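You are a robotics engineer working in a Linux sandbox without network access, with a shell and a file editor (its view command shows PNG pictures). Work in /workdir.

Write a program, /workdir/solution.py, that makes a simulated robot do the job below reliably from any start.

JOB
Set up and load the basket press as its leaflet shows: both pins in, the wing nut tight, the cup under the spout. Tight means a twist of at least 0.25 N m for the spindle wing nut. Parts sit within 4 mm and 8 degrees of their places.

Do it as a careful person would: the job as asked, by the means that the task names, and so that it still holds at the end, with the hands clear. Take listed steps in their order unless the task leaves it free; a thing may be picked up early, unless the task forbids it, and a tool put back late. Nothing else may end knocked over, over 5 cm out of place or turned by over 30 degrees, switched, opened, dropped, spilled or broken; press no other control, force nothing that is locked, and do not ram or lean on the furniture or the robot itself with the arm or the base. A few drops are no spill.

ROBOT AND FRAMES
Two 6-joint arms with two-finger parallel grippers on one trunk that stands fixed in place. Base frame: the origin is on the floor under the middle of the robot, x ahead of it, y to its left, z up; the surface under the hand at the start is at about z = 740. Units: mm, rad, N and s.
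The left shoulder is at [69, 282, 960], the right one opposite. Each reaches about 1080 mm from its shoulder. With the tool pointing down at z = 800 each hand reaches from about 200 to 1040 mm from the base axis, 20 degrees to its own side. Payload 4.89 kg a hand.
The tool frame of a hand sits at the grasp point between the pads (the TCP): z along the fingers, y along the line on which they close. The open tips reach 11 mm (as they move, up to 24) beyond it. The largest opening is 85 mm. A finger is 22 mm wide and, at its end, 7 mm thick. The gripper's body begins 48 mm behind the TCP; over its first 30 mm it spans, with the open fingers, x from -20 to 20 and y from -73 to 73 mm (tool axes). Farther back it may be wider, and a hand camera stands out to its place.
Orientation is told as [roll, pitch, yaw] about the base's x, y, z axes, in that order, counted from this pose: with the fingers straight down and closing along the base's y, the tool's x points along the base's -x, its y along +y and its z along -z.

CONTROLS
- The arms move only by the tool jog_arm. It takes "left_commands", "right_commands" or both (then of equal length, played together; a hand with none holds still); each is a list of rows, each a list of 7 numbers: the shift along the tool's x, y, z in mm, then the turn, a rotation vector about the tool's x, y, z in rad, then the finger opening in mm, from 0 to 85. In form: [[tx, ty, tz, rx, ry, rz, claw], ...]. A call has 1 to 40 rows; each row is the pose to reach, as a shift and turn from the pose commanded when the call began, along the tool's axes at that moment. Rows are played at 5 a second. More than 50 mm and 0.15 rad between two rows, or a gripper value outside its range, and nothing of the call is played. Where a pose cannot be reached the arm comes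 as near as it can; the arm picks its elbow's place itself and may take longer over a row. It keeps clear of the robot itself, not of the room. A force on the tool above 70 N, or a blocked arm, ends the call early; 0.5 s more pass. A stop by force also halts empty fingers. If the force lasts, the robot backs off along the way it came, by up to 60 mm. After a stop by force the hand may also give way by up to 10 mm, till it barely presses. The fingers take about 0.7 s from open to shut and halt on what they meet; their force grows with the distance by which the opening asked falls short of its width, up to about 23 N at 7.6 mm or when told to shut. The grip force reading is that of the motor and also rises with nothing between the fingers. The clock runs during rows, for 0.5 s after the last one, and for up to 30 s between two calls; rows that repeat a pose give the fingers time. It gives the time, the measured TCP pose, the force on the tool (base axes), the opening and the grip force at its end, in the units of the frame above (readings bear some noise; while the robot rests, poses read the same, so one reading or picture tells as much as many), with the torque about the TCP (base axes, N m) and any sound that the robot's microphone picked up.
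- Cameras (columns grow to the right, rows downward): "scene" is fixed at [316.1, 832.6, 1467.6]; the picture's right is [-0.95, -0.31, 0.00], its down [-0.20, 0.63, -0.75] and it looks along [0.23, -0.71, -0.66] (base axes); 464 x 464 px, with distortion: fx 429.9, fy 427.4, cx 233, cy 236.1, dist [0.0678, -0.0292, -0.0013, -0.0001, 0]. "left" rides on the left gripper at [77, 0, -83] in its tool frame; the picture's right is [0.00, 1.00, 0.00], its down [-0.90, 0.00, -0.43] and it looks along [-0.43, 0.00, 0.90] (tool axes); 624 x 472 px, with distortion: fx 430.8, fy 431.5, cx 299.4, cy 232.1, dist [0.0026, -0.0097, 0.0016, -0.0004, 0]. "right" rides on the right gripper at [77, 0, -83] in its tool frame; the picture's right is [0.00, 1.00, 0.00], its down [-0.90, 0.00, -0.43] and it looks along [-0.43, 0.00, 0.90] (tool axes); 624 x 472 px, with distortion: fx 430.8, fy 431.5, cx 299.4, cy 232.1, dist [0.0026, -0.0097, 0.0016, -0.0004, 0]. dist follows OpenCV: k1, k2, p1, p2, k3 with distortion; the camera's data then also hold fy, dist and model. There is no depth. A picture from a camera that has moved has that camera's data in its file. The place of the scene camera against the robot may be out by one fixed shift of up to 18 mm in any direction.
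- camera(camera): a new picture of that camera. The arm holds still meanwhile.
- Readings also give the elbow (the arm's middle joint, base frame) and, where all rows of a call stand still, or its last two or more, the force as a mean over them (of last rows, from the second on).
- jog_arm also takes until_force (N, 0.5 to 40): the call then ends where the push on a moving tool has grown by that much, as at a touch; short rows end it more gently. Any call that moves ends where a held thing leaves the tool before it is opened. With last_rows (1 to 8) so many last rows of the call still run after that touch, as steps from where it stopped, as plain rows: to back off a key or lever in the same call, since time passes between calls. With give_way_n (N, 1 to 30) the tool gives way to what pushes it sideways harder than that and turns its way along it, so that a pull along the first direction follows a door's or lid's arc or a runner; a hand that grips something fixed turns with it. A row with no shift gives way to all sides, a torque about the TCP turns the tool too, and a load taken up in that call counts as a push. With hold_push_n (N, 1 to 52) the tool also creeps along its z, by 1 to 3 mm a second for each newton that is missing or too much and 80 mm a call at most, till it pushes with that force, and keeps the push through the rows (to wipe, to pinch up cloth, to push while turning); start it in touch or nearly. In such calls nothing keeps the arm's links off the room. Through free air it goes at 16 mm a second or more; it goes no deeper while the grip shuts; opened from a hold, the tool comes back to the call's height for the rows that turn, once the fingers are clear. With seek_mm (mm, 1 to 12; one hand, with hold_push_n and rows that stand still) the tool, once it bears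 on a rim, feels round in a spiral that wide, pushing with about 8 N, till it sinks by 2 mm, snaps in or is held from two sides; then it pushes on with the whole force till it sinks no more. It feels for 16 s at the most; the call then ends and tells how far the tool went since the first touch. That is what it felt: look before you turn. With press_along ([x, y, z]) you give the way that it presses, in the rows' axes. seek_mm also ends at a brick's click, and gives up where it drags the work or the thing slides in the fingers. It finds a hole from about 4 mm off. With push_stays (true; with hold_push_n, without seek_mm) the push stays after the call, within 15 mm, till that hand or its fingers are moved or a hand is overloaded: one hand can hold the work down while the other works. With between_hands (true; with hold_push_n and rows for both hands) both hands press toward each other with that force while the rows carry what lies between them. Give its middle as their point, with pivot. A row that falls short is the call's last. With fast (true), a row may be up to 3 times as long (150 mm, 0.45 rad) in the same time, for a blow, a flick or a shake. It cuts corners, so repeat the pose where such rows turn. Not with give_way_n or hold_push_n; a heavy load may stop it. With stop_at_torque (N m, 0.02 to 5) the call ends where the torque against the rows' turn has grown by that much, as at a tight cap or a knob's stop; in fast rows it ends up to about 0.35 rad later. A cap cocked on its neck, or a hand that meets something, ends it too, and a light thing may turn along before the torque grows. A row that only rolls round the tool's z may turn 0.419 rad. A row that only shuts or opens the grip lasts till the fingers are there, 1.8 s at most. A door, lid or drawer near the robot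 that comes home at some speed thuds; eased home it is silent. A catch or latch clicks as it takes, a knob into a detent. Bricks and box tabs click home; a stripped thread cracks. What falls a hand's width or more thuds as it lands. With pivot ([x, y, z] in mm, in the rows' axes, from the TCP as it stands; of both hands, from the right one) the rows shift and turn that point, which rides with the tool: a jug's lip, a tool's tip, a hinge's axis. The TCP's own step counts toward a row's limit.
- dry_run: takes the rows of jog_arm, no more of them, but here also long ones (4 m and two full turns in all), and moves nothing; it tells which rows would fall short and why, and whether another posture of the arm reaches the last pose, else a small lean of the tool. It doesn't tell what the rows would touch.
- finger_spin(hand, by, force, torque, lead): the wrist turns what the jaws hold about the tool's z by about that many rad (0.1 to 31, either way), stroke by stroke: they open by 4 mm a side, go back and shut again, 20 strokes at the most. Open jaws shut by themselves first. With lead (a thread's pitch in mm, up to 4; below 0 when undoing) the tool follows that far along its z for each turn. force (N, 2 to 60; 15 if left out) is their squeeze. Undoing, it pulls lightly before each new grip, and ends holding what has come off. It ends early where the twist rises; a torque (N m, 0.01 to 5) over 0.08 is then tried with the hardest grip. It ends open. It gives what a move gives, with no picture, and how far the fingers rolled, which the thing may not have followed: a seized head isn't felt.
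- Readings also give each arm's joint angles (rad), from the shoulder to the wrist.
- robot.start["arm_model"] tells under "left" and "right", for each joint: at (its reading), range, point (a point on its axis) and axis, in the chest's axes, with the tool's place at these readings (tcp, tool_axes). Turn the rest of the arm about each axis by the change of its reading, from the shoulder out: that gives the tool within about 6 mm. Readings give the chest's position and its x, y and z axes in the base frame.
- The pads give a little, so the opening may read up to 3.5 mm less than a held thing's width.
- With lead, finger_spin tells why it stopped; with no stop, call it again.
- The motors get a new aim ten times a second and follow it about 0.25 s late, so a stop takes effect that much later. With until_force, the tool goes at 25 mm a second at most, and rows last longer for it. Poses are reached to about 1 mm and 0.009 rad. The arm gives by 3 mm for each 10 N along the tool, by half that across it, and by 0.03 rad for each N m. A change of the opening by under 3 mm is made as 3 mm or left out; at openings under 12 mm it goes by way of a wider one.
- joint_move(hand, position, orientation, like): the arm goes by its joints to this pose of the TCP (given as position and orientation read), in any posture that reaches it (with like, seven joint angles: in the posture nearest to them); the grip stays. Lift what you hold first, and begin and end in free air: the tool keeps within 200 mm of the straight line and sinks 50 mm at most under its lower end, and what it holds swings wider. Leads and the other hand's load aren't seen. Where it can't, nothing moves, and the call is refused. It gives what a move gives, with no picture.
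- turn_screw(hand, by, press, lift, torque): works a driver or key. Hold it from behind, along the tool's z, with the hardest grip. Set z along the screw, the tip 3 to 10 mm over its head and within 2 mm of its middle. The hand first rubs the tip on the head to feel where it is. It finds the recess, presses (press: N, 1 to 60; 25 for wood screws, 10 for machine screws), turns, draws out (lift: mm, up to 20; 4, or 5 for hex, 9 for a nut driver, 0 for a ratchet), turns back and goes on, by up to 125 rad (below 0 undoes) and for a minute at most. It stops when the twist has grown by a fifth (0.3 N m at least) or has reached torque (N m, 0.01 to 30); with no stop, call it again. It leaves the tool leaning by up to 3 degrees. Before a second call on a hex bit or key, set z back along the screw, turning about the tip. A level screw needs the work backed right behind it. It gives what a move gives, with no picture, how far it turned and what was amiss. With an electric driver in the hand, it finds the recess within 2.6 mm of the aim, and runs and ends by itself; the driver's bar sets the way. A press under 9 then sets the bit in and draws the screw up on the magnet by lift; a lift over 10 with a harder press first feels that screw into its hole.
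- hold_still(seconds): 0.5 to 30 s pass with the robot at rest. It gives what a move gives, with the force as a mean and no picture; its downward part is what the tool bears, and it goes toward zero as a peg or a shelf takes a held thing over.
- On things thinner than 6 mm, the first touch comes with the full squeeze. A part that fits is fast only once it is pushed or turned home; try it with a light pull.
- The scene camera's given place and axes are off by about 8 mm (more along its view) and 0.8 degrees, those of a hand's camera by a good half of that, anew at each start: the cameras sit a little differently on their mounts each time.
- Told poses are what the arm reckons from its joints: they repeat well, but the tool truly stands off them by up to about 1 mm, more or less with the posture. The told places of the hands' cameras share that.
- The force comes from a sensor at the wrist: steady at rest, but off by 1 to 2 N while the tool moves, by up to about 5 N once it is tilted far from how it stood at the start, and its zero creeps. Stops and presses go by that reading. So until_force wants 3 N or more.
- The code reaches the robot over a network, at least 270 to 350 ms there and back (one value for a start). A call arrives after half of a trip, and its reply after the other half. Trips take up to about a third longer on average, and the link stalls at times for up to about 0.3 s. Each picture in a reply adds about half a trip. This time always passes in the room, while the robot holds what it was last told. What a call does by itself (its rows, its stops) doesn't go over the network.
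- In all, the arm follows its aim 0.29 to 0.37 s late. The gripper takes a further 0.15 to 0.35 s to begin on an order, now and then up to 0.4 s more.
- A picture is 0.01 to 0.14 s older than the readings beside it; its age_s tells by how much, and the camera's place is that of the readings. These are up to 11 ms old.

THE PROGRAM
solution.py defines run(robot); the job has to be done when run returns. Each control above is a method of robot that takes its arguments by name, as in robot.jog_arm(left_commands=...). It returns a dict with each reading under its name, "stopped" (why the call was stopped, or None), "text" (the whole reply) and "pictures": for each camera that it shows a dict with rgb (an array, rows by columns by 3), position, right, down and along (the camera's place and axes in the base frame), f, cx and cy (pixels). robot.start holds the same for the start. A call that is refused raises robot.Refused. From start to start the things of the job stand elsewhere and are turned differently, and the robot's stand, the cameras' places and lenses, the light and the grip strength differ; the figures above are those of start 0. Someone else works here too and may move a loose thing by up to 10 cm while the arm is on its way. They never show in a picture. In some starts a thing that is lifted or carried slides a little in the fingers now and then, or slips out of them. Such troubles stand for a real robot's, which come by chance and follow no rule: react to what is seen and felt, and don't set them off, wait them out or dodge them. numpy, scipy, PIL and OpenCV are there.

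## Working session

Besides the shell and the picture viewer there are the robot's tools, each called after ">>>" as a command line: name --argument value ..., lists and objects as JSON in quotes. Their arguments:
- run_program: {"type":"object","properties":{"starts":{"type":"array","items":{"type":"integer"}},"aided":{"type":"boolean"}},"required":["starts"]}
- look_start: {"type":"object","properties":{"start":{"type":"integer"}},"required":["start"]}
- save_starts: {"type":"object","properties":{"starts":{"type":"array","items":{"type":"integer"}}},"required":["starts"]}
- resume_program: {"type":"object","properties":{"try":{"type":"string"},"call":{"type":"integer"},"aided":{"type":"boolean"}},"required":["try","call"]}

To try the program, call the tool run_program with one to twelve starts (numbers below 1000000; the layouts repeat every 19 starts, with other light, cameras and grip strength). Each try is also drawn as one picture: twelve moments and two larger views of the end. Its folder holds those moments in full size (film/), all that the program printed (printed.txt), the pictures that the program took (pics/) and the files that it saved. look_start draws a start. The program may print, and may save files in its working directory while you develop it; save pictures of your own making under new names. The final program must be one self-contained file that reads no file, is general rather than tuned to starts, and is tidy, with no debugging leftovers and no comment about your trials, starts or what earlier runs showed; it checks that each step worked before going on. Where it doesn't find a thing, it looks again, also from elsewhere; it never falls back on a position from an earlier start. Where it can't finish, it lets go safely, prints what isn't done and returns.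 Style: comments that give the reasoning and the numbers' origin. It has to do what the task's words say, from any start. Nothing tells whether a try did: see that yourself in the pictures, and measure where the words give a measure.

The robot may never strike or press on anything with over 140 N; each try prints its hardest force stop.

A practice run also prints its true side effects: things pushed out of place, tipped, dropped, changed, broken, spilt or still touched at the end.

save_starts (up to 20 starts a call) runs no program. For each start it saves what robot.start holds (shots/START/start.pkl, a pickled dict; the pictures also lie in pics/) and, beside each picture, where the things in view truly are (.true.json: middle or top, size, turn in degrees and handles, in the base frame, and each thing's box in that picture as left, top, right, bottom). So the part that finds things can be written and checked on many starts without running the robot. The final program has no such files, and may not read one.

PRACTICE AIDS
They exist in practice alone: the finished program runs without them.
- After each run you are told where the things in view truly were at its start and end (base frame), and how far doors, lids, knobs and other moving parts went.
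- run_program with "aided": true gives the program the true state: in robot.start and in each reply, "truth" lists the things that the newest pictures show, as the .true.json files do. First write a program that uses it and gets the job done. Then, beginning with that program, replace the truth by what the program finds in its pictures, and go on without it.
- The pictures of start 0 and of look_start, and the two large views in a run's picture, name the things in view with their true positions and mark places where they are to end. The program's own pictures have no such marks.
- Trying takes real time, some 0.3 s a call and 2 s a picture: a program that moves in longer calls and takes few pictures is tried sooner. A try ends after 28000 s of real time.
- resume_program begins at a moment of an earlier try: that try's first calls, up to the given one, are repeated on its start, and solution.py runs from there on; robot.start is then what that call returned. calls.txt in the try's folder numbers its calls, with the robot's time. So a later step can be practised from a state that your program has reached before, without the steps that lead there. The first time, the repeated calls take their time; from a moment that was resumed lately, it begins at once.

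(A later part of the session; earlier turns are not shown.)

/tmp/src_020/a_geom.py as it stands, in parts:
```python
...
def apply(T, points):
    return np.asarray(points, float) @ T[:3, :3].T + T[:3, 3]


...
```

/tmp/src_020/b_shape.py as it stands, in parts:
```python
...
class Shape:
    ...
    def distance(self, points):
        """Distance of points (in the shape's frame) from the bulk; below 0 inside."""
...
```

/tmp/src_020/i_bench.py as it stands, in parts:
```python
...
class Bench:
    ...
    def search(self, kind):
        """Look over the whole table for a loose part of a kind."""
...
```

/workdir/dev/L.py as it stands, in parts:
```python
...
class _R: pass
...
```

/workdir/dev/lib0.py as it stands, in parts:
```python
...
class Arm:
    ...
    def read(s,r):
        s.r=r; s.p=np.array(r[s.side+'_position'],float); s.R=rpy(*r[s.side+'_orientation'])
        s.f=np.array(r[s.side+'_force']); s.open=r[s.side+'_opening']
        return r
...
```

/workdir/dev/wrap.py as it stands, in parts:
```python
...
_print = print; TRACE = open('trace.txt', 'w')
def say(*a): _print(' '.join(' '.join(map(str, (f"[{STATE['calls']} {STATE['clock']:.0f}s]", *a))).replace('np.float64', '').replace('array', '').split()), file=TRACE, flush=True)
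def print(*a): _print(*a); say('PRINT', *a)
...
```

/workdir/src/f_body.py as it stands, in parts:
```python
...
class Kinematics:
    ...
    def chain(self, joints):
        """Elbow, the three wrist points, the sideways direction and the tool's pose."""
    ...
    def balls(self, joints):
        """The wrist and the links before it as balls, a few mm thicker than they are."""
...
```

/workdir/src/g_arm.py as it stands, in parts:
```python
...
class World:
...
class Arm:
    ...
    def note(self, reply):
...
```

>>> resume_program --try "020_start78" --call 270 --aided true

```text
start 78: the program ran to its end; ended at 1351 s after 238 calls; force stops 0; side effects: none; picture: runs/024_start78/film.png
truly, at the start (base frame, mm): black-hooped basket half middle [709.0, -287.0, 776.0], turned 91.0 degrees; silver-hooped basket half middle [808.0, -275.0, 776.0], turned -89.0 degrees; basket pin middle [908.0, 146.0, 747.0], turned -115.0 degrees; mash bag middle [886.0, -267.0, 766.0], turned 89.0 degrees; half-moon board middle [979.0, -188.0, 747.0], turned 117.0 degrees; press block middle [730.0, 85.0, 753.0], turned -137.0 degrees; basket pin middle [798.0, 295.0, 747.0], turned 30.0 degrees; mash bag middle [965.0, -405.0, 766.0], turned 29.0 degrees; half-moon board middle [1047.0, 39.0, 747.0], turned -94.0 degrees; press block middle [780.0, 185.0, 753.0], turned -28.0 degrees; thrust plate middle [1030.0, 178.0, 751.0], turned 34.0 degrees; must cup middle [755.0, -425.0, 761.0], turned 136.0 degrees; spindle wing nut middle [597.0, 312.0, 752.0], turned 34.0 degrees; cork ring middle [530.0, 435.0, 749.0], turned 90.0 degrees; press leaflet middle [539.0, -58.0, 873.0], turned 88.0 degrees; pin block middle [685.0, 255.0, 751.0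], turned 90.0 degrees
truly, at the end (base frame, mm): black-hooped basket half middle [740.0, -61.0, 842.0], turned 91.0 degrees; silver-hooped basket half middle [792.0, -60.0, 842.0], turned -89.0 degrees; basket pin middle [764.0, 17.0, 860.0], turned -27.0 degrees; half-moon board middle [739.0, -58.0, 865.0], turned 89.0 degrees; press block middle [766.0, -40.0, 885.0], turned 90.0 degrees; basket pin middle [749.0, -225.0, 747.0], turned 23.0 degrees; mash bag middle [794.0, -61.0, 832.0], turned -92.0 degrees; half-moon board middle [792.0, -62.0, 865.0], turned -94.0 degrees; press block middle [765.0, -80.0, 885.0], turned 90.0 degrees; thrust plate middle [765.0, -61.0, 909.0], turned -52.0 degrees; must cup middle [881.0, -60.0, 769.0], turned -105.0 degrees; spindle wing nut middle [765.0, -60.0, 932.0], turned 174.0 degrees; finial nut middle [510.0, 530.0, 757.0], turned 90.0 degrees; filter leaflet middle [528.0, -852.0, 873.0], turned 90.0 degrees
The press is set up and loaded.
```

```bash
cd /workdir; grep -v "\] fit\|\] find" runs/024_start78/trace.txt | cut -c1-200 | head -50; echo; grep -v "\] fit\|\] find" runs/020_start78/trace.txt | sed -n '/===== 2/,/===== 4/p' | cut -c1-230
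```

```text
[271 717s] ===== 7 front board real 2s
[271 717s] choose front board: drag at [1045. 38. 747.] left [-141.42 141.42 0. ] (1.2s)
[276 740s] see_again [1046.36 37.92 746.88] ERR [-0.6 -1.1 -0.1] TRUE [1047.0, 39.0, 747.0] yaw -94.0 tilt 0 (0.1s)
[278 748s] jog_arm left 19 {'until_force': 4} [1023.5 69.5 777.9] F [0. 0.8 1.3] T [-0.06 0.01 -0.1 ] op 0.0 25.2 stopped in row 19 (left hand): the force on the tool changed by as muc
[280 758s] slide left shift [-141.42 141.42 0. ] lean 45 (0.1s)
[286 773s] see_again [903.8 178.4 746.88] ERR [-1.2 -0.6 -0.1] TRUE [905.0, 179.0, 747.0] yaw -94.0 tilt 0 (0.1s)
[286 773s] see_again [1029.21 177.62 750.88] ERR [-0.8 -0.4 -0.1] TRUE [1030.0, 178.0, 751.0] yaw 34.0 tilt 0 (0.1s)
[286 773s] see_again [684.65 254.29 750.87] ERR [-95.4 69.3 -2.1] TRUE [780.0, 185.0, 753.0] yaw -28.0 tilt 0 (0.1s)
[286 773s] see_again [779.17 184.55 752.59] ERR [-0.8 -0.4 -0.4] TRUE [780.0, 185.0, 753.0] yaw -28.0 tilt 0 (0.1s)
[286 773s] see_again [729.98 84.83 752.6 ] ERR [-0. -0.2 -0.4] TRUE [730.0, 85.0, 753.0] yaw -137.0 tilt 0 (0.1s)
[286 773s] review [904.66 178.14 746.88] (0.8s)
[291 794s] measure back board [ 0.1 -1.47 0.26] [-0.11 -0.16 -1. ] err 1.9mm 1.0deg ERR [-0.2 -0.6 -0.3] TRUE [739.0, -58.0, 865.0] yaw 89.0 tilt 0 (1.3s)
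[291 794s] choose front board: move_over at [904. 178. 747.] left w48 cost 0.00 lean 0 G [ 25. -22. 23.57] [127.28 127.28 0. ] (2.2s)
[294 812s] see_again [904.3 178.03 746.88] ERR [-0.7 -1. -0.1] TRUE [905.0, 179.0, 747.0] yaw -94.0 tilt 0 (0.0s)
[299 822s] see_hold [904.73 177.87 835.69] slide [-0.13 0.26 0.36] [-0.15 -0.51 -0.96] ERR [-0.3 -1.1 -1.3] TRUE [905.0, 179.0, 837.0] yaw -94.0 tilt 0 (0.1s)
[299 822s] take opening 47.6 squeeze 31.1 force [ 0.8 0.1 -0.9] (0.7s)
[301 829s] see_hold [889.97 140.97 828.02] slide [-1.03 0.63 -0.31] [-0.26 -0.56 -1.44] ERR [-0. -1. 0.] TRUE [890.0, 142.0, 828.0] yaw 90.0 tilt 0 (0.1s)
[303 836s] jog_arm left 9 {'until_force': 4} [891.7 163.5 761.8] F [-0.2 0.4 0.7] T [-0.03 0. -0.01] op 47.6 30.9 stopped in row 9 (left hand): the force on the tool changed by as much
[303 836s] touch_down 0.37 force [-0.2 0.4 0.7] (0.0s)
[310 860s] measure back board [ 0.09 -1.49 -0.05] [-0.14 -0.31 -0.99] err 1.9mm 1.0deg ERR [-0.2 -0.6 -0.5] TRUE [739.0, -58.0, 865.0] yaw 89.0 tilt 0 (1.1s)
[310 860s] choose front board: bring at [890. 140. 747.] left w48 cost 0.40 lean 0 G [25. 26. 23.57] [127.28 127.28 0. ] (0.2s)
[313 876s] see_again [889.52 140.06 746.88] ERR [-0.5 -0.9 -0.1] TRUE [890.0, 141.0, 747.0] yaw 89.0 tilt 0 (0.0s)
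[318 886s] see_hold [888.42 140.92 836.21] slide [-1.07 1.11 0.44] [-0.08 0.75 0.49] ERR [-0.6 -1.1 -0.8] TRUE [889.0, 142.0, 837.0] yaw 89.0 tilt 0 (0.1s)
[318 886s] take opening 47.3 squeeze 30.7 force [ 0.6 0.3 -0.9] (0.5s)
[320 894s] see_hold [791.18 -61.52 959.91] slide [0.08 1.28 1.21] [0.29 0.15 0.48] ERR [-0.8 -1.5 -1.1] TRUE [792.0, -60.0, 961.0] yaw -91.0 tilt 0 (0.1s)
[323 900s] see_hold [790.43 -61.42 890.26] slide [0.28 0.7 1.4 ] [0.31 0.3 0.94] ERR [-0.6 -1.4 -0.7] TRUE [791.0, -60.0, 891.0] yaw -91.0 tilt 0 (0.1s)
[325 903s] seat front board True (0.0s)
[329 908s] measure front board [1.22 0. 0.07] [-0.02 0.02 -3.71] err 2.0mm 3.7deg ERR [-0.9 -0.2 -0.6] TRUE [792.0, -62.0, 865.0] yaw -94.0 tilt 0 (0.6s)
[329 908s] sits front board True (0.6s)
[330 911s] ===== 8 first block real 162s
[330 911s] choose first block: bring at [779. 185. 753.] left w73.4 cost 0.07 lean 12 G [ 0. -0.14 25.24] [-120.95 -120.95 -12.71] (0.5s)
[332 914s] see_again [779.39 184.55 752.59] ERR [-0.6 -0.4 -0.4] TRUE [780.0, 185.0, 753.0] yaw -28.0 tilt 0 (0.0s)
[337 925s] see_hold [779.55 185.06 842.13] slide [-0.11 0.7 0.28] [ 0.15 0.52 -0.26] ERR [-0.5 -0.9 0.1] TRUE [780.0, 186.0, 842.0] yaw -29.0 tilt 0 (0.1s)
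[337 925s] take opening 74.1 squeeze 30.4 force [ 0.5 0.6 -1.4] (0.2s)
[339 930s] see_hold [765.36 -78.98 968.11] slide [-0.85 0.34 -0.41] [ 0.34 -0.45 -0.25] ERR [-0.6 -1. 0.1] TRUE [766.0, -78.0, 968.0] yaw 90.0 tilt 0 (0.1s)
[342 936s] see_hold [764.57 -80.79 896.01] slide [-0.52 0.06 -0.14] [ 0.35 -0.35 -0.18] ERR [-0.4 -0.8 0. ] TRUE [765.0, -80.0, 896.0] yaw 90.0 tilt 0 (0.1s)
[344 940s] jog_arm left 8 {'until_force': 4} [766.2 -78.9 895.5] F [0.2 0.5 1. ] T [-0.03 0.06 -0.02] op 74.1 30.4 stopped in row 8 (left hand): the force on the tool changed by as much
[344 940s] touch_down 0.52 force [0.2 0.5 1. ] (0.0s)
[344 940s] seat first block True (0.0s)
[348 946s] measure first block [-0.72 0.35 3.28] [1.18 1.68 0.03] err 3.3mm 2.1deg ERR [-0.3 -0.6 2.7] TRUE [765.0, -80.0, 885.0] yaw 90.0 tilt 0 (0.2s)
[353 967s] measure first block [-0.3 -0.07 0.11] [ 0.78 -0.19 0.29] err 0.4mm 0.9deg ERR [-0.3 -0.3 -0.5] TRUE [765.0, -80.0, 885.0] yaw 90.0 tilt 0 (0.5s)
[353 967s] sits first block True (1.1s)
[354 970s] ===== 9 second block real 218s
[354 970s] choose second block: bring at [730. 85. 753.] left w73.4 cost 0.07 lean 12 G [ 0. -0.14 25.24] [-120.95 -120.95 -12.71] (0.4s)
[357 983s] see_again [729.78 83.88 752.6 ] ERR [-0.2 -1.1 -0.4] TRUE [730.0, 85.0, 753.0] yaw -137.0 tilt 0 (0.0s)
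[362 993s] see_hold [729.98 84.42 841.39] slide [-1.01 0.75 0.57] [ 0.62 -0.19 0.09] ERR [-0. -0.6 -0.6] TRUE [730.0, 85.0, 842.0] yaw -137.0 tilt 0 (0.1s)
[362 993s] take opening 74.1 squeeze 31.0 force [ 0.6 0.4 -0.9] (0.4s)
[364 1000s] see_hold [763.16 -39.19 966.34] slide [-0.24 0.37 1.3 ] [0.44 0.56 0.4 ] ERR [-0.8 -1.2 -0.7] TRUE [764.0, -38.0, 967.0] yaw 90.0 tilt 0 (0.1s)
[367 1006s] see_hold [764.44 -40.27 896.97] slide [-0.28 0.09 1.26] [0.29 0.6 0.33] ERR [-0.6 -1.3 -1. ] TRUE [765.0, -39.0, 898.0] yaw 90.0 tilt 1 (0.1s)
[369 1010s] jog_arm left 8 {'until_force': 4} [766.9 -38.5 896.1] F [ 1. 0.2 -0.1] T [0.02 0.15 0.02] op 74.1 30.8 stopped in row 8 (left hand): the force on the tool changed by as much

[108 323s] ===== 2 first pin real 559s
[108 323s] choose first pin: bring at [908. 145. 747.] left w14 cost 0.33 lean 27 G [-21.52 0. 16.07] [153.48 0. 94.05] (0.6s)
[113 342s] see_again [908.66 144.83 746.91] ERR [ 0.7 -1.2 -0.1] TRUE [908.0, 146.0, 747.0] yaw -115.0 tilt 90 (0.1s)
[118 352s] see_hold [909.01 145.34 836.75] slide [ 0.31 0.59 -0.06] [-0.3 -0.8 0.51] ERR [ 0. -0.7 -0.2] TRUE [909.0, 146.0, 837.0] yaw -115.0 tilt 90 (0.1s)
[118 352s] take opening 13.9 squeeze 30.7 force [ 0.3 0.3 -0.8] (0.7s)
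[120 358s] see_hold [764.15 16.95 973.18] slide [-4.13 0.47 2.23] [-0.02 -1.37 0.76] ERR [-1.8 -2. -3.8] TRUE [766.0, 19.0, 977.0] yaw -28.0 tilt 1 (0.1s)
[120 358s] measure black-hooped half [ 0.48 -0.63 0.17] [-0.02 -0.09 0.15] err 0.7mm 0.2deg ERR [-1.1 -1. -0.6] TRUE [739.0, -59.0, 842.0] yaw 90.0 tilt 0 (0.4s)
[120 358s] measure silver-hooped half [ 0.08 -0.7 0.05] [-0.06 -0.18 0.07] err 0.6mm 0.2deg ERR [-0.6 -0.2 -0.7] TRUE [791.0, -61.0, 842.0] yaw -90.0 tilt 0 (0.3s)
[123 364s] see_hold [765.17 16.94 896.48] slide [-4.03 0.79 2.18] [-0.04 -1.86 1.05] ERR [-1.8 -2.1 -4.5] TRUE [767.0, 19.0, 901.0] yaw -28.0 tilt 1 (0.1s)
[123 364s] measure black-hooped half [ 0.46 -0.41 0.04] [-0.04 0.03 0.13] err 0.6mm 0.1deg ERR [-1.1 -1.2 -0.8] TRUE [739.0, -59.0, 842.0] yaw 90.0 tilt 0 (0.3s)
[123 364s] measure silver-hooped half [-0. -0.76 -0.02] [-0.05 -0.16 0.04] err 0.7mm 0.2deg ERR [-0.6 -0.3 -0.8] TRUE [791.0, -61.0, 842.0] yaw -90.0 tilt 0 (0.3s)
[125 375s] jog_arm left 35 {'until_force': 7} [777.3 37.3 882.5] F [0.9 0. 1.8] T [-0.03 0.07 -0.08] op 13.9 31.1 stopped in row 35 (left hand): the force on the tool changed by as muc
[125 375s] thread_pin True left -2.8 force [0.9 0. 1.8] (0.0s)
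[125 375s] seat first pin True (0.0s)
[129 381s] measure first pin [-0.13 -0.41 -0.15] [ 0.02 -0. 60.03] err 0.4mm 0.0deg ERR [-1.4 -0.1 -1.1] TRUE [766.0, 17.0, 860.0] yaw -29.0 tilt 0 (0.2s)
[129 381s] sits first pin True (0.2s)
[130 382s] ===== 3 second pin real 604s
[130 382s] choose second pin: move_over at [799. 295. 747.] left w14 cost 0.00 lean 0 G [-19.22 0. 10. ] [127.28 0. 127.28] (4.3s)
[134 403s] see_again [798.68 294.84 746.91] ERR [ 0.7 -0.2 -0.1] TRUE [798.0, 295.0, 747.0] yaw 30.0 tilt 90 (0.1s)
[139 413s] see_hold [799.35 294.43 836.87] slide [ 0.71 -0.3 0.33] [-0.29 -0.04 0.36] ERR [-0.6 -0.6 -0.1] TRUE [800.0, 295.0, 837.0] yaw 28.0 tilt 91 (0.1s)
[139 413s] take opening 13.9 squeeze 30.3 force [ 0.2 0.4 -0.5] (0.4s)
[141 421s] see_hold [490.06 219.46 824.51] slide [ 0.9 -0.17 0.6 ] [-0.15 0.57 -0.24] ERR [ 1.1 -0.5 -0.5] TRUE [489.0, 220.0, 825.0] yaw -89.0 tilt 90 (0.1s)
[143 428s] jog_arm left 9 {'until_force': 4} [474. 221.3 765.3] F [ 0.5 -0.1 0.5] T [-0.01 0.04 0. ] op 13.9 30.6 stopped in row 9 (left hand): the force on the tool changed by as much
[143 428s] touch_down -0.47 force [ 0.5 -0.1 0.5] (0.0s)
[145 432s] choose second pin: bring at [490. 220. 747.] right w14 cost 0.53 lean 34 G [-21.15 0. 17.79] [158.93 0. 84.5 ] (0.3s)
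[151 454s] see_again [489.85 224.11 747.07] ERR [0.9 0.1 0.1] TRUE [489.0, 224.0, 747.0] yaw -90.0 tilt 90 (0.0s)
[156 464s] see_hold [489.63 224.2 836.71] slide [ 0.94 0.62 -0.11] [-0.15 -0.38 -0.02] ERR [ 0.6 0.2 -0.3] TRUE [489.0, 224.0, 837.0] yaw -91.0 tilt 90 (0.1s)
[156 464s] take opening 13.6 squeeze 30.6 force [ 1.3 -0.3 -0.1] (2.5s)
[158 472s] see_hold [ 763.19 -140.2 977.91] slide [ 2.2 -0.19 0.32] [ 1.98 -6.3 -1.21] ERR [ 1.2 -4.2 -1.1] TRUE [762.0, -136.0, 979.0] yaw -123.0 tilt 4 (0.1s)
[158 472s] measure black-hooped half [ 0.26 -0.55 -0. ] [ 0. -0.16 -0.27] err 0.7mm 0.3deg ERR [-0.8 -0.8 -0.7] TRUE [739.0, -59.0, 842.0] yaw 90.0 tilt 0 (0.3s)
[158 472s] measure silver-hooped half [-0.31 0.42 0.02] [-0.05 -0.22 -0.66] err 0.5mm 0.7deg ERR [-1. -0.4 -0.7] TRUE [791.0, -60.0, 842.0] yaw -91.0 tilt 0 (0.3s)
[161 479s] see_hold [ 764.05 -138.87 897.17] slide [ 4.4 -0.46 0.18] [ 2.6 -10.95 -1.64] ERR [ 1.1 -5.9 -0.8] TRUE [763.0, -133.0, 898.0] yaw -126.0 tilt 10 (0.1s)
[161 479s] measure black-hooped half [ 0.24 -0.64 0.09] [ 0.03 -0.16 -0.32] err 0.8mm 0.4deg ERR [-0.8 -0.7 -0.7] TRUE [739.0, -59.0, 842.0] yaw 90.0 tilt 0 (0.3s)
[161 479s] measure silver-hooped half [-0.34 0.43 0.28] [-0.13 -0.07 -0.64] err 0.5mm 0.7deg ERR [-0.9 -0.3 -0.5] TRUE [791.0, -60.0, 842.0] yaw -91.0 tilt 0 (0.3s)
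[163 485s] jog_arm right 34 {'until_force': 7} [ 774.7 -155.6 904.8] F [-0.4 0.8 -0.4] T [ 0.09 -0.05 -0.08] op 13.6 30.7 stopped in row 15 (right hand): the force on the tool changed by as mu
[163 485s] thread_pin False left 23.7 force [-0.4 0.8 -0.4] (0.0s)
[163 485s] seat second pin False (0.0s)
[166 488s] see_hold [ 766.07 -140.33 974.87] slide [ 4.73 -0.37 2.2 ] [ 2.61 -21.09 -1.01] ERR [ 3.1 -8.3 -5.1] TRUE [763.0, -132.0, 980.0] yaw -127.0 tilt 15 (0.1s)
[166 488s] measure black-hooped half [ 0.29 -0.5 0.09] [ 0.06 -0.14 -0.33] err 0.7mm 0.4deg ERR [-0.9 -0.8 -0.7] TRUE [739.0, -59.0, 842.0] yaw 90.0 tilt 0 (0.3s)
[166 488s] measure silver-hooped half [-0.19 -0.4 0.1 ] [-0.04 -0.15 0.03] err 0.5mm 0.2deg ERR [-0.8 -0.9 -0.6] TRUE [791.0, -60.0, 842.0] yaw -90.0 tilt 0 (0.3s)
[169 495s] see_hold [ 763.65 -137.44 897.19] slide [ 4.82 -0.81 2.36] [ 2.65 -20.33 -1.36] ERR [ 1.7 -7.4 -5.8] TRUE [762.0, -130.0, 903.0] yaw -128.0 tilt 25 (0.1s)
[169 495s] measure black-hooped half [ 0.37 -0.66 0.08] [ 0.08 -0.17 -0.26] err 0.9mm 0.3deg ERR [-0.9 -0.7 -0.7] TRUE [739.0, -59.0, 842.0] yaw 90.0 tilt 0 (0.3s)
[169 495s] measure silver-hooped half [-0.25 -0.42 0.19] [-0. -0.07 0.07] err 0.5mm 0.1deg ERR [-0.8 -0.9 -0.6] TRUE [791.0, -60.0, 842.0] yaw -90.0 tilt 0 (0.3s)
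[171 503s] jog_arm right 34 {'until_force': 7} [ 776.6 -158. 898.3] F [-0.9 1. -2.5] T [ 0.09 -0.07 -0.12] op 13.6 30.3 stopped in row 20 (right hand): the force on the tool changed by as mu
[171 503s] thread_pin False left 17.4 force [-0.9 1. -2.5] (0.0s)
[171 503s] seat second pin False (0.0s)
[174 506s] see_hold [ 763.8 -137.3 977.6] slide [ 4.78 -0.64 2.23] [ 2.64 -21.17 -1.26] ERR [ 1.8 -8.3 -6.4] TRUE [762.0, -129.0, 984.0] yaw -129.0 tilt 27 (0.1s)
[174 506s] measure black-hooped half [-0.44 -1.38 0.05] [ 0.03 -0.24 0.75] err 1.2mm 0.8deg ERR [-1.1 -0.5 -0.7] TRUE [740.0, -59.0, 842.0] yaw 91.0 tilt 0 (0.3s)
[174 506s] measure silver-hooped half [-0.06 -0.36 0.34] [-0.02 0.04 0.47] err 0.4mm 0.5deg ERR [-0.6 -0.7 -0.5] TRUE [791.0, -60.0, 842.0] yaw -90.0 tilt 0 (0.2s)
[177 513s] see_hold [ 763.15 -137.41 896.77] slide [ 4.88 -0.8 2.24] [ 2.77 -21.73 -0.58] ERR [ 2.1 -8.4 -6.2] TRUE [761.0, -129.0, 903.0] yaw -129.0 tilt 27 (0.1s)
[177 513s] measure black-hooped half [-0.72 -1.44 0.04] [ 0.03 -0.22 0.99] err 1.3mm 1.0deg ERR [-0.8 -0.5 -0.7] TRUE [740.0, -59.0, 842.0] yaw 91.0 tilt 0 (0.4s)
[177 513s] measure silver-hooped half [ 0.26 -0.35 0.28] [-0.02 -0.06 0.47] err 0.4mm 0.5deg ERR [-0.3 -0.7 -0.5] TRUE [791.0, -60.0, 842.0] yaw -90.0 tilt 0 (0.3s)
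[179 523s] jog_arm right 38 {'until_force': 7} [ 775.6 -156.5 882.6] F [-0.8 1.3 0.1] T [ 0.08 -0.08 -0.12] op 13.6 30.6 stopped in row 35 (right hand): the force on the tool changed by as mu
[179 523s] thread_pin True left 1.9 force [-0.8 1.3 0.1] (0.0s)
[179 523s] seat second pin True (0.0s)
[183 529s] measure second pin [-1.59 -2.03 0.22] [ 0.12 -0.03 -59.99] err 2.6mm 0.1deg ERR [ 16.9 89.5 112.2] TRUE [749.0, -225.0, 747.0] yaw 23.0 tilt 90 (0.2s)
[183 529s] sits second pin True (0.2s)
[184 531s] ===== 4 back mash bag real 743s
```

View /workdir/runs/024_start78/film.png

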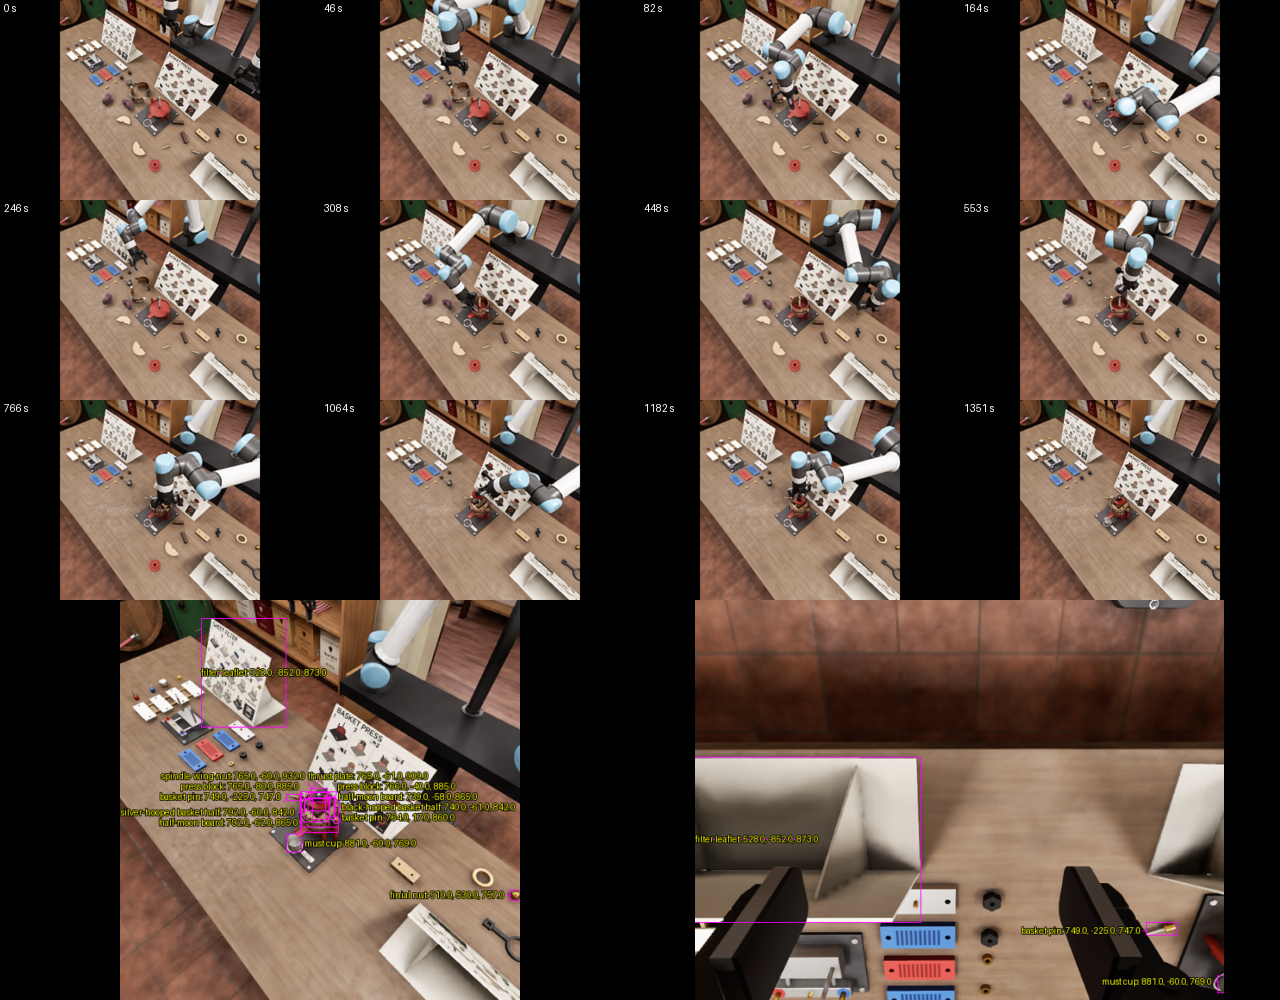

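```bash
cd /workdir; cat > dev/pins.py <<'E'
import glob,sys,re,numpy as np
for pat in sys.argv[1:]:
  for run in sorted(glob.glob(f'/workdir/runs/{pat}*')):
    try: tr=open(run+'/trace.txt').read()
    except: continue
    on=False; line=''; sup=''
    for l in tr.splitlines():
        if '=====' in l:
            if line: print(run[-11:].replace('start',''),line)
            on='pin' in l; line=''
        if not on: continue
        if ' choose ' in l and 'bring' in l: line+=' | L'+re.search(r'lean (\d+)',l)[1]
        if 'fit pin' in l: sup=re.search(r'sup (\S+)',l)[1]
        m=re.search(r'see_hold .* slide \[([^\]]*)\] \[([^\]]*)\] ERR \[([^\]]*)\] TRUE .* tilt (\d+)',l)
        if m and int(m[4])<60:
            s=np.array(m[1].split(),float); r=np.array(m[2].split(),float); e=np.array(m[3].split(),float)
            line+=f' s{np.hypot(s[0],s[2]):.0f}/{r[1]:.0f}:e{np.hypot(*e[:2]):.1f},{e[2]:.0f}t{m[4]}'
        if ' thread_pin' in l: line+=' '+l.split()[3][0]+l.split()[5]
        if ' measure ' in l and 'pin [' in l: line+=f' M{sup}'+(' FALSE' if 'tilt 0' not in l and 'tilt 1 ' not in l and 'tilt 2 ' not in l else '')
        if 'PRINT' in l: line+=' P:'+l.split(':')[-1][:25]
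E
python dev/pins.py 016 019 020; python - <<'E'
import pickle
s,L=pickle.load(open('/workdir/runs/020_start78/log.pkl','rb'))
ks=set()
for i,(n,k,r) in enumerate(L,1):
    new=set(r)-ks-{'text'}; ks|=set(r)
    if i>1 and new: print(i,{a:str(r[a])[:100] for a in new if a not in('pictures','truth')})
    for a in r:
        if 'sound' in a or 'heard' in a: print(i,a,r[a])
E
```

```text
016_38  s0/-1:e0.5,-1t0 s1/-1:e0.6,-2t1 T3.1 M0.76
016_38  s1/0:e0.2,-0t0 s1/0:e0.4,0t0 T4.8 M0.80
016_41  s0/-1:e1.3,-1t0 s1/-2:e0.5,-2t0 T-0.4 M0.79
016_41  s0/-2:e0.2,1t1 s0/-3:e0.3,0t1 T1.0 M0.75
016_42  s1/-0:e1.3,0t1 s1/-0:e1.1,0t1 T0.8 M0.69
016_42  s1/-1:e0.4,-2t2 s1/-1:e0.8,-2t1 F-1.0 s1/-1:e0.3,-2t1 s1/-1:e0.6,-2t1 F-0.8 s1/-1:e0.8,-2t1 s1/-1:e0.5,-2t1 F-1.1 P: the second pin does not  s2/-2:e1.2,-1t2 s2/-2:e1.6,-1t1 T1.0 M0.74
016_45  s1/-3:e1.3,-1t1 s1/-3:e0.9,-0t2 F-0.3 s1/-3:e1.3,-1t0 s1/-4:e0.9,-1t1 T-0.2 M0.84
016_45  s1/1:e0.7,-0t1 s1/1:e0.9,-0t1 F0.3 s1/2:e0.2,-0t0 s0/1:e1.0,0t0 F0.4 s1/1:e0.9,0t0 s1/1:e1.1,-0t0 F0.3 P: the second pin does not  s1/-3:e1.4,-0t1 s1/-3:e1.0,0t1 T0.7 M0.85
016_46  s0/-3:e1.3,1t1 s0/-2:e1.3,2t1 T1.3 M0.85
016_46  s1/-3:e0.5,-1t3 s1/-3:e0.5,-1t1 T1.7 M0.72
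016_47  P: the pin is not between t s1/-1:e0.5,1t0 s1/-2:e0.5,0t1 F32.8 s1/-1:e0.4,1t1 s1/-1:e0.7,-0t1 T1.3 M0.68
016_48  s0/-3:e1.7,-0t0 s0/-3:e1.5,-1t1 T0.0 M0.79
016_48  s2/-3:e2.0,-1t2 s2/-4:e2.3,-1t0 F-0.3 s2/-5:e1.7,-1t1 s2/-5:e2.2,-1t0 F-0.7 s2/-6:e1.2,-1t0 s2/-6:e2.3,-2t1 F-0.8 P: the second pin does not  P: the pin slipped out of t s3/-2:e1.2,-4t1 s3/-3:e2.2,-3t1 F-2.6 s3/-3:e1.1,-4t1 s3/-2:e1.3,-3t1 F-2.3 s3/-3:e1.8,-3t1 s4/-2:e2.0,-4t2 F-2.6 P: the second pin does not  s0/-3:e1.2,-0t1 s1/-3:e0.8,0t0 T4.3 M0.70
016_49  s1/-2:e1.3,-0t1 s1/-2:e1.7,-1t1 T3.7 M0.80
016_49  s1/-2:e0.9,0t2 s1/-2:e1.1,-0t0 T1.4 M0.72
016_53  s3/-2:e0.9,-1t0 s3/-2:e0.7,-0t1 T-0.3 M0.73
016_53  P: the pin cannot be set do s1/-1:e1.3,-0t1 s1/-1:e1.4,0t0 T4.2 M0.68
016_54  P: the pin is not where it  s1/-2:e0.9,-0t0 s1/-2:e1.3,-1t0 T0.2 M0.78
016_54  s2/-7:e0.1,-0t1 s1/-5:e0.5,-1t4 T3.5 M0.75
019_76  | L10 s1/-0:e1.1,1t1 s1/-0:e1.1,0t1 T3.8 M0.78
019_76  | L20 P: the pin is not where it  | L10 s2/-3:e0.3,-2t0 s2/-3:e0.5,-2t1 T0.9 M0.69
020_65  | L20 s2/-4:e1.4,-0t1 s3/-5:e0.3,0t1 T1.2 M0.78
020_65  | L0 s1/-2:e0.5,-1t0 s1/-2:e0.6,-2t0 T0.7 M0.76
020_67  | L20 s3/-2:e0.2,-2t0 s2/-2:e0.5,-2t2 T-1.0 M0.67
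020_67  | L20 s1/-2:e0.6,-0t0 s1/-2:e1.1,0t0 T0.6 M0.66
020_69  | L34 s1/-0:e1.0,-2t1 s1/-0:e0.5,-2t1 T-1.6 M0.91
020_69  P: the pin is not between t | L0 s1/-1:e0.7,-0t1 s1/-1:e0.6,-1t1 T0.5 M0.68
020_70  | L27 s1/-3:e0.5,-2t1 s2/-3:e0.7,-2t1 T-1.0 M0.78
020_70  | L27 P: the pin is not where it  | L20 s0/-2:e1.1,0t1 s0/-3:e1.6,-0t0 T0.1 M0.77
020_71  | L27 s1/-3:e0.9,-1t1 s1/-3:e1.4,-0t0 T0.5 M0.76
020_71  P: the pin needs another gr P: the pin is not between t P: the pin is not where it  | L20 s0/1:e2.0,-1t2 s1/1:e2.1,-0t1 T4.9 M0.66
020_74  | L10 P: the pin is not where it  | L20 s2/-1:e0.4,-0t1 s3/-2:e0.7,-1t1 T4.2 M0.67
020_74  | L20 s3/-3:e0.3,-2t0 s4/-2:e0.0,-2t1 T0.6 M0.75
020_75  | L20 s1/-3:e1.3,0t0 s1/-3:e1.2,-0t0 T0.4 M0.82
020_75  P: the pin cannot be set do P: the pin could not be sto | L27 P: the pin needs another gr | L20 P: the pin needs another gr | L11 s0/-2:e1.7,-0t1 s1/-2:e0.8,-0t1 T2.4 M0.79
020_77  | L10 s1/-4:e0.7,-2t0 s1/-4:e0.3,-1t0 T1.9 M0.80
020_77  P: the pin is not between t | L20 s2/1:e0.5,1t2 s2/1:e0.4,0t0 T1.7 M0.81
020_78  | L27 s5/-1:e2.7,-4t1 s5/-2:e2.8,-4t1 T-2.8 M0.87
020_78  | L34 s2/-6:e4.4,-1t4 s4/-11:e6.0,-1t10 F23.7 s5/-21:e8.9,-5t15 s5/-20:e7.6,-6t25 F17.4 s5/-21:e8.5,-6t27 s5/-22:e8.7,-6t27 T1.9 M0.37 FALSE
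020_81  | L34 s1/-0:e1.6,-0t1 s2/-1:e1.6,0t1 T1.0 M0.73
020_81  | L20 P: the pin is not where it  | L27 s1/-1:e0.3,0t1 s1/-1:e0.5,0t1 T0.4 M0.88
020_82  | L10 s1/-1:e1.2,-1t0 s1/-1:e1.1,0t0 T1.6 M0.79
020_82  P: the pin slipped out of t | L10 s1/-5:e0.4,-0t1 s1/-4:e0.9,-2t6 F23.7 s1/-4:e0.3,-1t5 s1/-2:e0.9,-1t5 T3.1 M0.73
2 {"left joints allow a turn about the tool's z of": '[2.793, -3.142]'}
3 {'taken': ''}
49 {'right_mean force': '[0.42, 0.15, -0.53]', 'left_mean force': '[0.29, 0.22, -0.24]'}
53 {'stopped in row 10 (left hand)': "the force on the tool changed by as much as was asked; the commanded pose now lies on the row's line"}
82 {'stopped in row 7 (right hand)': "the force on the tool changed by as much as was asked; the commanded pose now lies on the row's line"}
103 {'stopped in row 5 (right hand)': "the force on the tool changed by as much as was asked; the commanded pose now lies on the row's line"}
125 {'stopped in row 35 (left hand)': "the force on the tool changed by as much as was asked; the commanded pose now lies on the row's line"}
143 {'stopped in row 9 (left hand)': "the force on the tool changed by as much as was asked; the commanded pose now lies on the row's line"}
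163 {'stopped in row 15 (right hand)': "the force on the tool changed by as much as was asked; the commanded pose now lies on the row's line"}
171 {'stopped in row 20 (right hand)': "the force on the tool changed by as much as was asked; the commanded pose now lies on the row's line"}
179 {'stopped in row 35 (right hand)': "the force on the tool changed by as much as was asked; the commanded pose now lies on the row's line"}
217 {'stopped in row 4 (right hand)': "the force on the tool changed by as much as was asked; the commanded pose now lies on the row's line"}
242 {'the right upper arm leant on something, up to 9 N': ''}
243 {'the right upper arm leant on something, up to 11 N': ''}
249 {'stopped in row 8 (right hand)': "the force on the tool changed by as much as was asked; the commanded pose now lies on the row's line"}
```

```bash
cd /workdir; cat > dev/leant.py <<'E'
exec(open('/workdir/dev/L.py').read())
for pat in sys.argv[1:]:
  for run in sorted(glob.glob(f'/workdir/runs/{pat}*')):
    if not os.path.exists(run+'/log.pkl'): continue
    s,L=pickle.load(open(run+'/log.pkl','rb'))
    if 'left' not in s.get('arm_model',{}): continue
    st=sorted(glob.glob(run+'/state*.pkl'))
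    if not st: continue
    S=pickle.load(open(st[0],'rb')); E=[T for k,T,m,p in S['things'] if k=='E']
    r=_R(); r.start=s; w=World(740.); arms={k:Arm(r,k,w) for k in('left','right')}
    hard=None; least=(99,)
    for i,(n,k,rep) in enumerate(L,1):
        if not rep or n=='camera': continue
        ks=[f'{a} {rep[a]}' for a in rep if 'leant' in a or 'thud' in a or 'sound' in a or 'heard' in a or ('hardest' in a and rep[a]!=hard)]
        hard=rep.get('hardest press of base, trunk or arm so far')
        a=arms['left' if 'left_commands' in k else 'right']; a.note(rep); b=np.vstack(a.kinematics.balls(a.joints))
        d=np.min([EASEL.distance(apply(inv(T),b[:,:3]))-b[:,3] for T in E],0); j=d.argmin()
        if d[j]<least[0]: least=(round(float(d[j]),1),i,int(b[j,3]))
        if ks: print('  ',run[-11:],i,ks,a.side,a.told[:3,3],a.joints,'ball',b[j],round(d[j],1))
    print(run[-11:],'least',least)
E
python dev/leant.py 016 019 020 024
```

```text
   016_start38 252 ['heard thud'] left [502.4  32.5 961.9] [0.41 0.25 1.79 2.06 1.38 1.67] ball [ 513.57   70.04 1159.52   48.  ] 392.7
016_start38 least (14.5, 118, 50)
016_start41 least (18.3, 133, 48)
   016_start42 336 ['heard thud'] left [482.5  17.9 950.6] [ 0.58  0.37  1.6   1.8   1.69 -0.61] ball [ 497.39  -20.39 1148.26   48.  ] 358.3
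016_start42 least (7.2, 130, 54)
016_start45 least (26.9, 53, 45)
016_start46 least (14.1, 127, 49)
   016_start47 149 ['the left forearm leant on something, up to 57 N '] left [745.1   7.9 891.9] [ 0.68  1.09  1.09  2.1   3.01 -1.05] ball [ 586.16 -198.17  925.97   48.  ] 56.1
016_start47 least (25.2, 98, 54)
   016_start48 171 ['heard thud'] left [493.6 -27.9 874.2] [ 0.41  0.39  2.06  2.77  1.14 -0.5 ] ball [ 474.49   73.21 1047.85   48.  ] 435.8
016_start48 least (-3.9, 373, 45)
016_start49 least (25.7, 374, 54)
   016_start51 130 ['the left forearm leant on something, up to 344 N ', 'hardest press of base, trunk or arm so far 299 N'] left [849.  -49.3 836.1] [ 0.65  1.72  0.05  2.33  2.96 -0.96] ball [ 674.2  -238.69  875.99   48.  ] 20.1
   016_start51 131 ['the left forearm leant on something, up to 67 N '] left [850.4 -51.6 830.8] [ 0.65  1.7   0.09  2.34  2.94 -0.99] ball [ 672.68 -239.68  876.02   48.  ] 18.5
   016_start51 132 ['the left forearm leant on something, up to 42 N '] left [854.5 -55.5 838.3] [ 0.65  1.68  0.09  2.31  2.91 -0.98] ball [ 676.3  -240.05  890.46   48.  ] 23.0
   016_start51 133 ['the left forearm leant on something, up to 14 N '] left [684.5 -23.4 978.4] [ 0.59  0.99  0.52  1.15  2.06 -0.9 ] ball [ 684.69 -136.94 1145.73   48.  ] 231.8
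016_start51 least (18.5, 131, 48)
016_start53 least (23.4, 223, 45)
016_start54 least (20.2, 116, 50)
019_start76 least (16.5, 122, 50)
020_start65 least (15.5, 120, 48)
020_start67 least (12.9, 122, 54)
020_start69 least (-2.6, 336, 54)
020_start70 least (21.6, 99, 54)
020_start71 least (14.1, 122, 45)
020_start74 least (26.4, 311, 54)
020_start75 least (9.7, 354, 49)
020_start77 least (19.6, 169, 50)
   020_start78 242 ['the right upper arm leant on something, up to 9 N '] right [ 969.7 -173.   768.9] [ 0.21  1.32  0.5   2.06  1.92 -2.18] ball [ 451.31 -281.05 1065.08   63.  ] 8.8
   020_start78 243 ['the right upper arm leant on something, up to 11 N '] right [ 969.7 -173.2  768.6] [ 0.21  1.32  0.5   2.06  1.93 -2.17] ball [ 451.24 -280.22 1064.25   63.  ] 7.7
020_start78 least (7.7, 243, 63)
   020_start81 118 ['the right forearm leant on something, up to 37 N ', 'hardest press of base, trunk or arm so far 37 N'] right [ 912.8 -456.1  779.5] [-0.24  1.16  0.68  1.71  1.45 -2.4 ] ball [ 726.11 -572.94 1051.64   54.  ] -5.6
   020_start81 119 ['the right forearm leant on something, up to 36 N '] right [ 910.9 -454.4  771.8] [-0.23  1.16  0.68  1.71  1.45 -2.4 ] ball [ 727.03 -571.75 1046.86   54.  ] -10.3
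020_start81 least (-10.3, 119, 54)
   020_start82 147 ['heard thud, thud'] left [ 632.9 -121.5  900. ] [ 0.65  0.86  0.95  1.73  1.78 -0.3 ] ball [ 619.99 -164.39 1097.06   48.  ] 240.4
020_start82 least (18.2, 236, 50)
024_start78 least (7.2, 26, 49)
```

```bash
cd /workdir; cat > /tmp/q6.py <<'E'
exec(open('/workdir/dev/L.py').read())
for run in sorted(glob.glob('/workdir/runs/01[69]_*')+glob.glob('/workdir/runs/02[04]_*')):
    if not os.path.exists(run+'/log.pkl'): continue
    s,L=pickle.load(open(run+'/log.pkl','rb')); st=sorted(glob.glob(run+'/state*.pkl'))
    if not st: continue
    S=pickle.load(open(st[0],'rb')); E=[T for k,T,m,p in S['things'] if k=='E']
    r=_R(); r.start=s; w=World(740.); arms={k:Arm(r,k,w) for k in('left','right')}; best={}
    for i,(n,k,rep) in enumerate(L,1):
        if not rep or n=='camera': continue
        a=arms['left' if 'left_commands' in k else 'right']; a.note(rep); K=a.kinematics
        elbow, first, second, third, inward, T = K.chain(a.joints)
        upper, shoulder = elbow + (K.shoulder_in - K.elbow_in) * inward, K.base + K.shoulder_in * inward
        hit=any('leant' in x for x in rep)
        for name,(p,q) in dict(fore=(elbow,first),elbow=(elbow,upper),upper=(upper,shoulder)).items():
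            P=np.linspace(p,q,81); d=np.min([EASEL.distance(apply(inv(T),P)) for T in E],0); j=d.argmin()
            if d[j]<(66 if name=='fore' else 90) and d[j]<best.get((name,hit),(999,))[0]: best[(name,hit)]=(round(float(d[j]),1),j/80,i)
    if best: print(run[-11:],best)
E
python /tmp/q6.py | sed 's/np.float64//g'
```

```text
016_start42 {('fore', False): (61.2, (0.85), 129)}
016_start48 {('fore', False): (61.8, (1.0), 373)}
020_start69 {('fore', False): (51.4, (0.4625), 337)}
020_start78 {('elbow', True): (70.6, (0.3625), 243), ('upper', True): (84.1, (0.0), 243)}
020_start81 {('fore', True): (43.3, (0.7625), 119)}
024_start78 {('elbow', False): (78.8, (1.0), 8), ('upper', False): (78.8, (0.0), 8)}
```

```bash
cd /workdir; sed -n 1,125p src/e_find.py
```

```text
# --------------------------------------------------------------------------------------
# Finding: the pictures are laid out as maps of level planes, and each kind's outline is
# slid and turned over the maps of the heights at which its edges lie.
# --------------------------------------------------------------------------------------
class Rest:
    """A shape as it lies on the table with one of its directions down, and its edges from above."""

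    def __init__(self, shape, down, period, cell):
        self.period = period if abs(down[2]) == 1 else 2 * np.pi
        self.pose = shape.grounded(pose(turn=unit(np.cross(UP, down) + 1e-9 * X) * np.arccos(-down[2])))
        seen = shape.seen_from(apply(inv(self.pose), 3000 * UP))
        points, along = apply(self.pose, shape.points[seen]), shape.along[seen] @ self.pose[:3, :3].T
        points[:, 2] = np.round(points[:, 2] / (3 * cell)) * 3 * cell
        share = (points[:, 2] == points[:, 2:]).mean(1)
        keep = (np.abs(along[:, 2]) < 0.5) & (share > 0.1)  # level edges, at the main heights
        self.points, self.headings = points[keep], np.arctan2(along[keep, 1], along[keep, 0])


class Kind:
    """A sort of thing: its shape, its colours, and how often it repeats in a turn (0: it is round).

    patches: points on it, with the tint that they show against the table's and its scatter.
    falls: the other directions of its frame that may point down after a fall.
    bar: the least quality of a find. True ones have 0.4 to 0.75, look-alikes up to 0.4.
    """

    def __init__(self, name, shape, patches, repeats=1, down=-UP, falls=(), cell=2.0, bar=0.39):
        self.name, self.shape, self.patches = name, shape, patches
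        self.repeats, self.cell, self.bar = repeats, cell, bar
        self.rests = [Rest(shape, unit(way), repeats and 2 * np.pi / repeats, cell) for way in (down, *falls)]
        self.rest = self.rests[0].pose

    def upright(self, T):
        return tilt_of(T @ inv(self.rest)) < 0.25

    def likeness(self, poses, views, masks):
        """From 0 to 1 for each pose: how well the colours there suit this kind."""
        poses, patches, result = np.array(poses), self.patches, 1.0
        if not self.upright(poses[0]):  # only points within the body still show its colour
            patches = [(patches[0][0] - 5 * UP, *patches[0][1:])]
        for spots, middle, scatter in patches:
            points = np.einsum("nij,kj->nki", poses[:, :3, :3], spots) + poses[:, None, :3, 3]
            total, count = 0.03, 0.1  # what no view shows is in doubt
            for view, mask in zip(views, masks):
                seen = cv2.remap(mask, view.project(points).astype(np.float32), None, cv2.INTER_NEAREST)
                misfit = (((view.tints(points) - middle) / scatter) ** 2).sum(2)
                total, count = total + (seen / (1 + misfit / 12) ** 2).mean(1), count + seen.mean(1)
            result = result * total / count
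        return result ** (1 / len(patches))


def ring(radius, z, sweep=np.pi, y=0.0, count=10):
    return np.c_[arc(radius, -sweep, sweep, (0, y), count), np.full(count, z)]


def half_kind(name, lug_top, lug_tint):
    lugs = np.vstack([ring(5.8, lug_top, y=y) for y in (-POST_Y, POST_Y)])
    # With its hollow side down, a half leans on its lugs.
    return Kind(name, basket_half(lug_top), [(lugs, lug_tint, (0.2, 0.06, 0.06))],
                falls=(UP, X, (-1, 0, -0.2)), cell=3.0, bar=0.3)


# The tints are medians over hand pictures in many lights. Glossy things scatter widely.
GREY, GREY_SCATTER = (-0.18, 0.13), (0.05, 0.05)
BLACK_HALF = half_kind("black-hooped half", BLACK_LUG_TOP, (-0.35, -0.11, 0.11))
SILVER_HALF = half_kind("silver-hooped half", SILVER_LUG_TOP, (0.55, -0.2, 0.17))
HALVES = (BLACK_HALF, SILVER_HALF)
MASH_BAG = Kind(
    "mash bag", BAG,
    [(ring(radius, BAG_HEIGHT, 1.1), (-0.3, 0.2, 0.27), (0.2, 0.07, 0.04)) for radius in (20, 36)],
    falls=(X, -X), cell=3.0, bar=0.15)
HALF_MOON = Kind(
    "half-moon board", BOARD, [(ring(30, BOARD_HEIGHT, 1.3), (0.45, -0.12, 0), (0.17, 0.06, 0.08))],
    falls=(X, -X), cell=3.0)
PRESS_BLOCK = Kind(
    "press block", BLOCK,
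    [(np.linspace((-28, 0, 26), (28, 0, 26), 9), (-0.1, -0.05, 0.07), (0.4, 0.09, 0.06))]
    + [(np.linspace((-30, y, 0), (30, y, 0), 9), (-0.2, 0, 0), (0.4, 0.06, 0.06)) for y in (-30, 30)],
    repeats=2, falls=(Y, X))
THRUST_PLATE = Kind(
    "thrust plate", PLATE, [(ring(27, 8), (0.1, 0.38, 0.11), (0.35, 0.22, 0.05))], repeats=0, falls=(UP,))
WING_NUT = Kind(
    "wing nut", NUT, [(ring(11, 22), (-0.3, *GREY), (0.35, *GREY_SCATTER))],
    repeats=2, falls=(UP, Y, (0.33, 1, 0), (-0.33, 1, 0)))  # on its side it rocks from wing to wing
MUST_CUP = Kind(
    "cup", CUP, [(ring(12, 32), (0.2, *GREY), (0.3, *GREY_SCATTER))], repeats=0, falls=(UP, (1, 0, -0.068)))
BASKET_PIN = Kind(
    "pin", PIN,
    [(np.linspace((-2, -4, 9), (-2, 4, 9), 7), (0.2, 0, -0.45), (0.3, 0.1, 0.17)),
     (np.linspace((0, 0, -24), (0, 0, -6), 7), (0.45, *GREY), (0.3, *GREY_SCATTER))],
    down=X, falls=(UP,))
PIN_HOLDER = Kind("pin block", PIN_BLOCK, [(ring(12, 22), (0.42, -0.1, -0.03), (0.17, 0.06, 0.08))], repeats=2)
THE_PRESS = Kind("press", PRESS, [(ring(40, FLOOR), (0.1, 0.4, 0.11), (0.4, 0.3, 0.08))], cell=5.0)
EASEL_REST = pose((-96.5, 0, 0), (np.pi / 2, 0, 0))


def best_turns(maps, points, values, cell, period):
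    """Slide and turn points over the maps of their heights; per cell, the best sum and its yaw.

    values(yaw) gives the vector that each point is multiplied with.
    """
    radius = np.linalg.norm(points[:, :2], axis=1).max()
    half, turns = int(radius / cell) + 2, int(period * radius / (2 * cell)) + 1
    maps = {z: cv2.copyMakeBorder(field, *[half] * 4, cv2.BORDER_CONSTANT) for z, field in maps.items()}
    best, best_yaw = -np.inf, 0.0
    for yaw in np.arange(turns) * period / turns:
        cells, weights, score = np.rint(turned(points[:, :2], yaw) / cell).astype(int) + half, values(yaw), 0
        for z, field in maps.items():
            pattern, here = np.zeros((2 * half + 1, 2 * half + 1, *field.shape[2:]), np.float32), points[:, 2] == z
            np.add.at(pattern, tuple(cells[here].T), weights[here])
            score = score + cv2.matchTemplate(field, pattern, cv2.TM_CCORR) / len(points)
        best, best_yaw = np.maximum(best, score), np.where(score > best, yaw, best_yaw)
    return best, best_yaw


class Chart:
    """Bird's-eye maps of the part of the table between two corners, made from several views."""

    def __init__(self, views, low, high, table, others=()):
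        self.views, self.low, self.high, self.table, self.others = views, low, high, table, others
        self.masks = [view.open_pixels(others) for view in views]
        self.layers = {}

    def grid(self, cell, height=0.0):
        x, y = np.meshgrid(*(np.arange(self.low[k], self.high[k], cell) for k in (0, 1)), indexing="ij")
```

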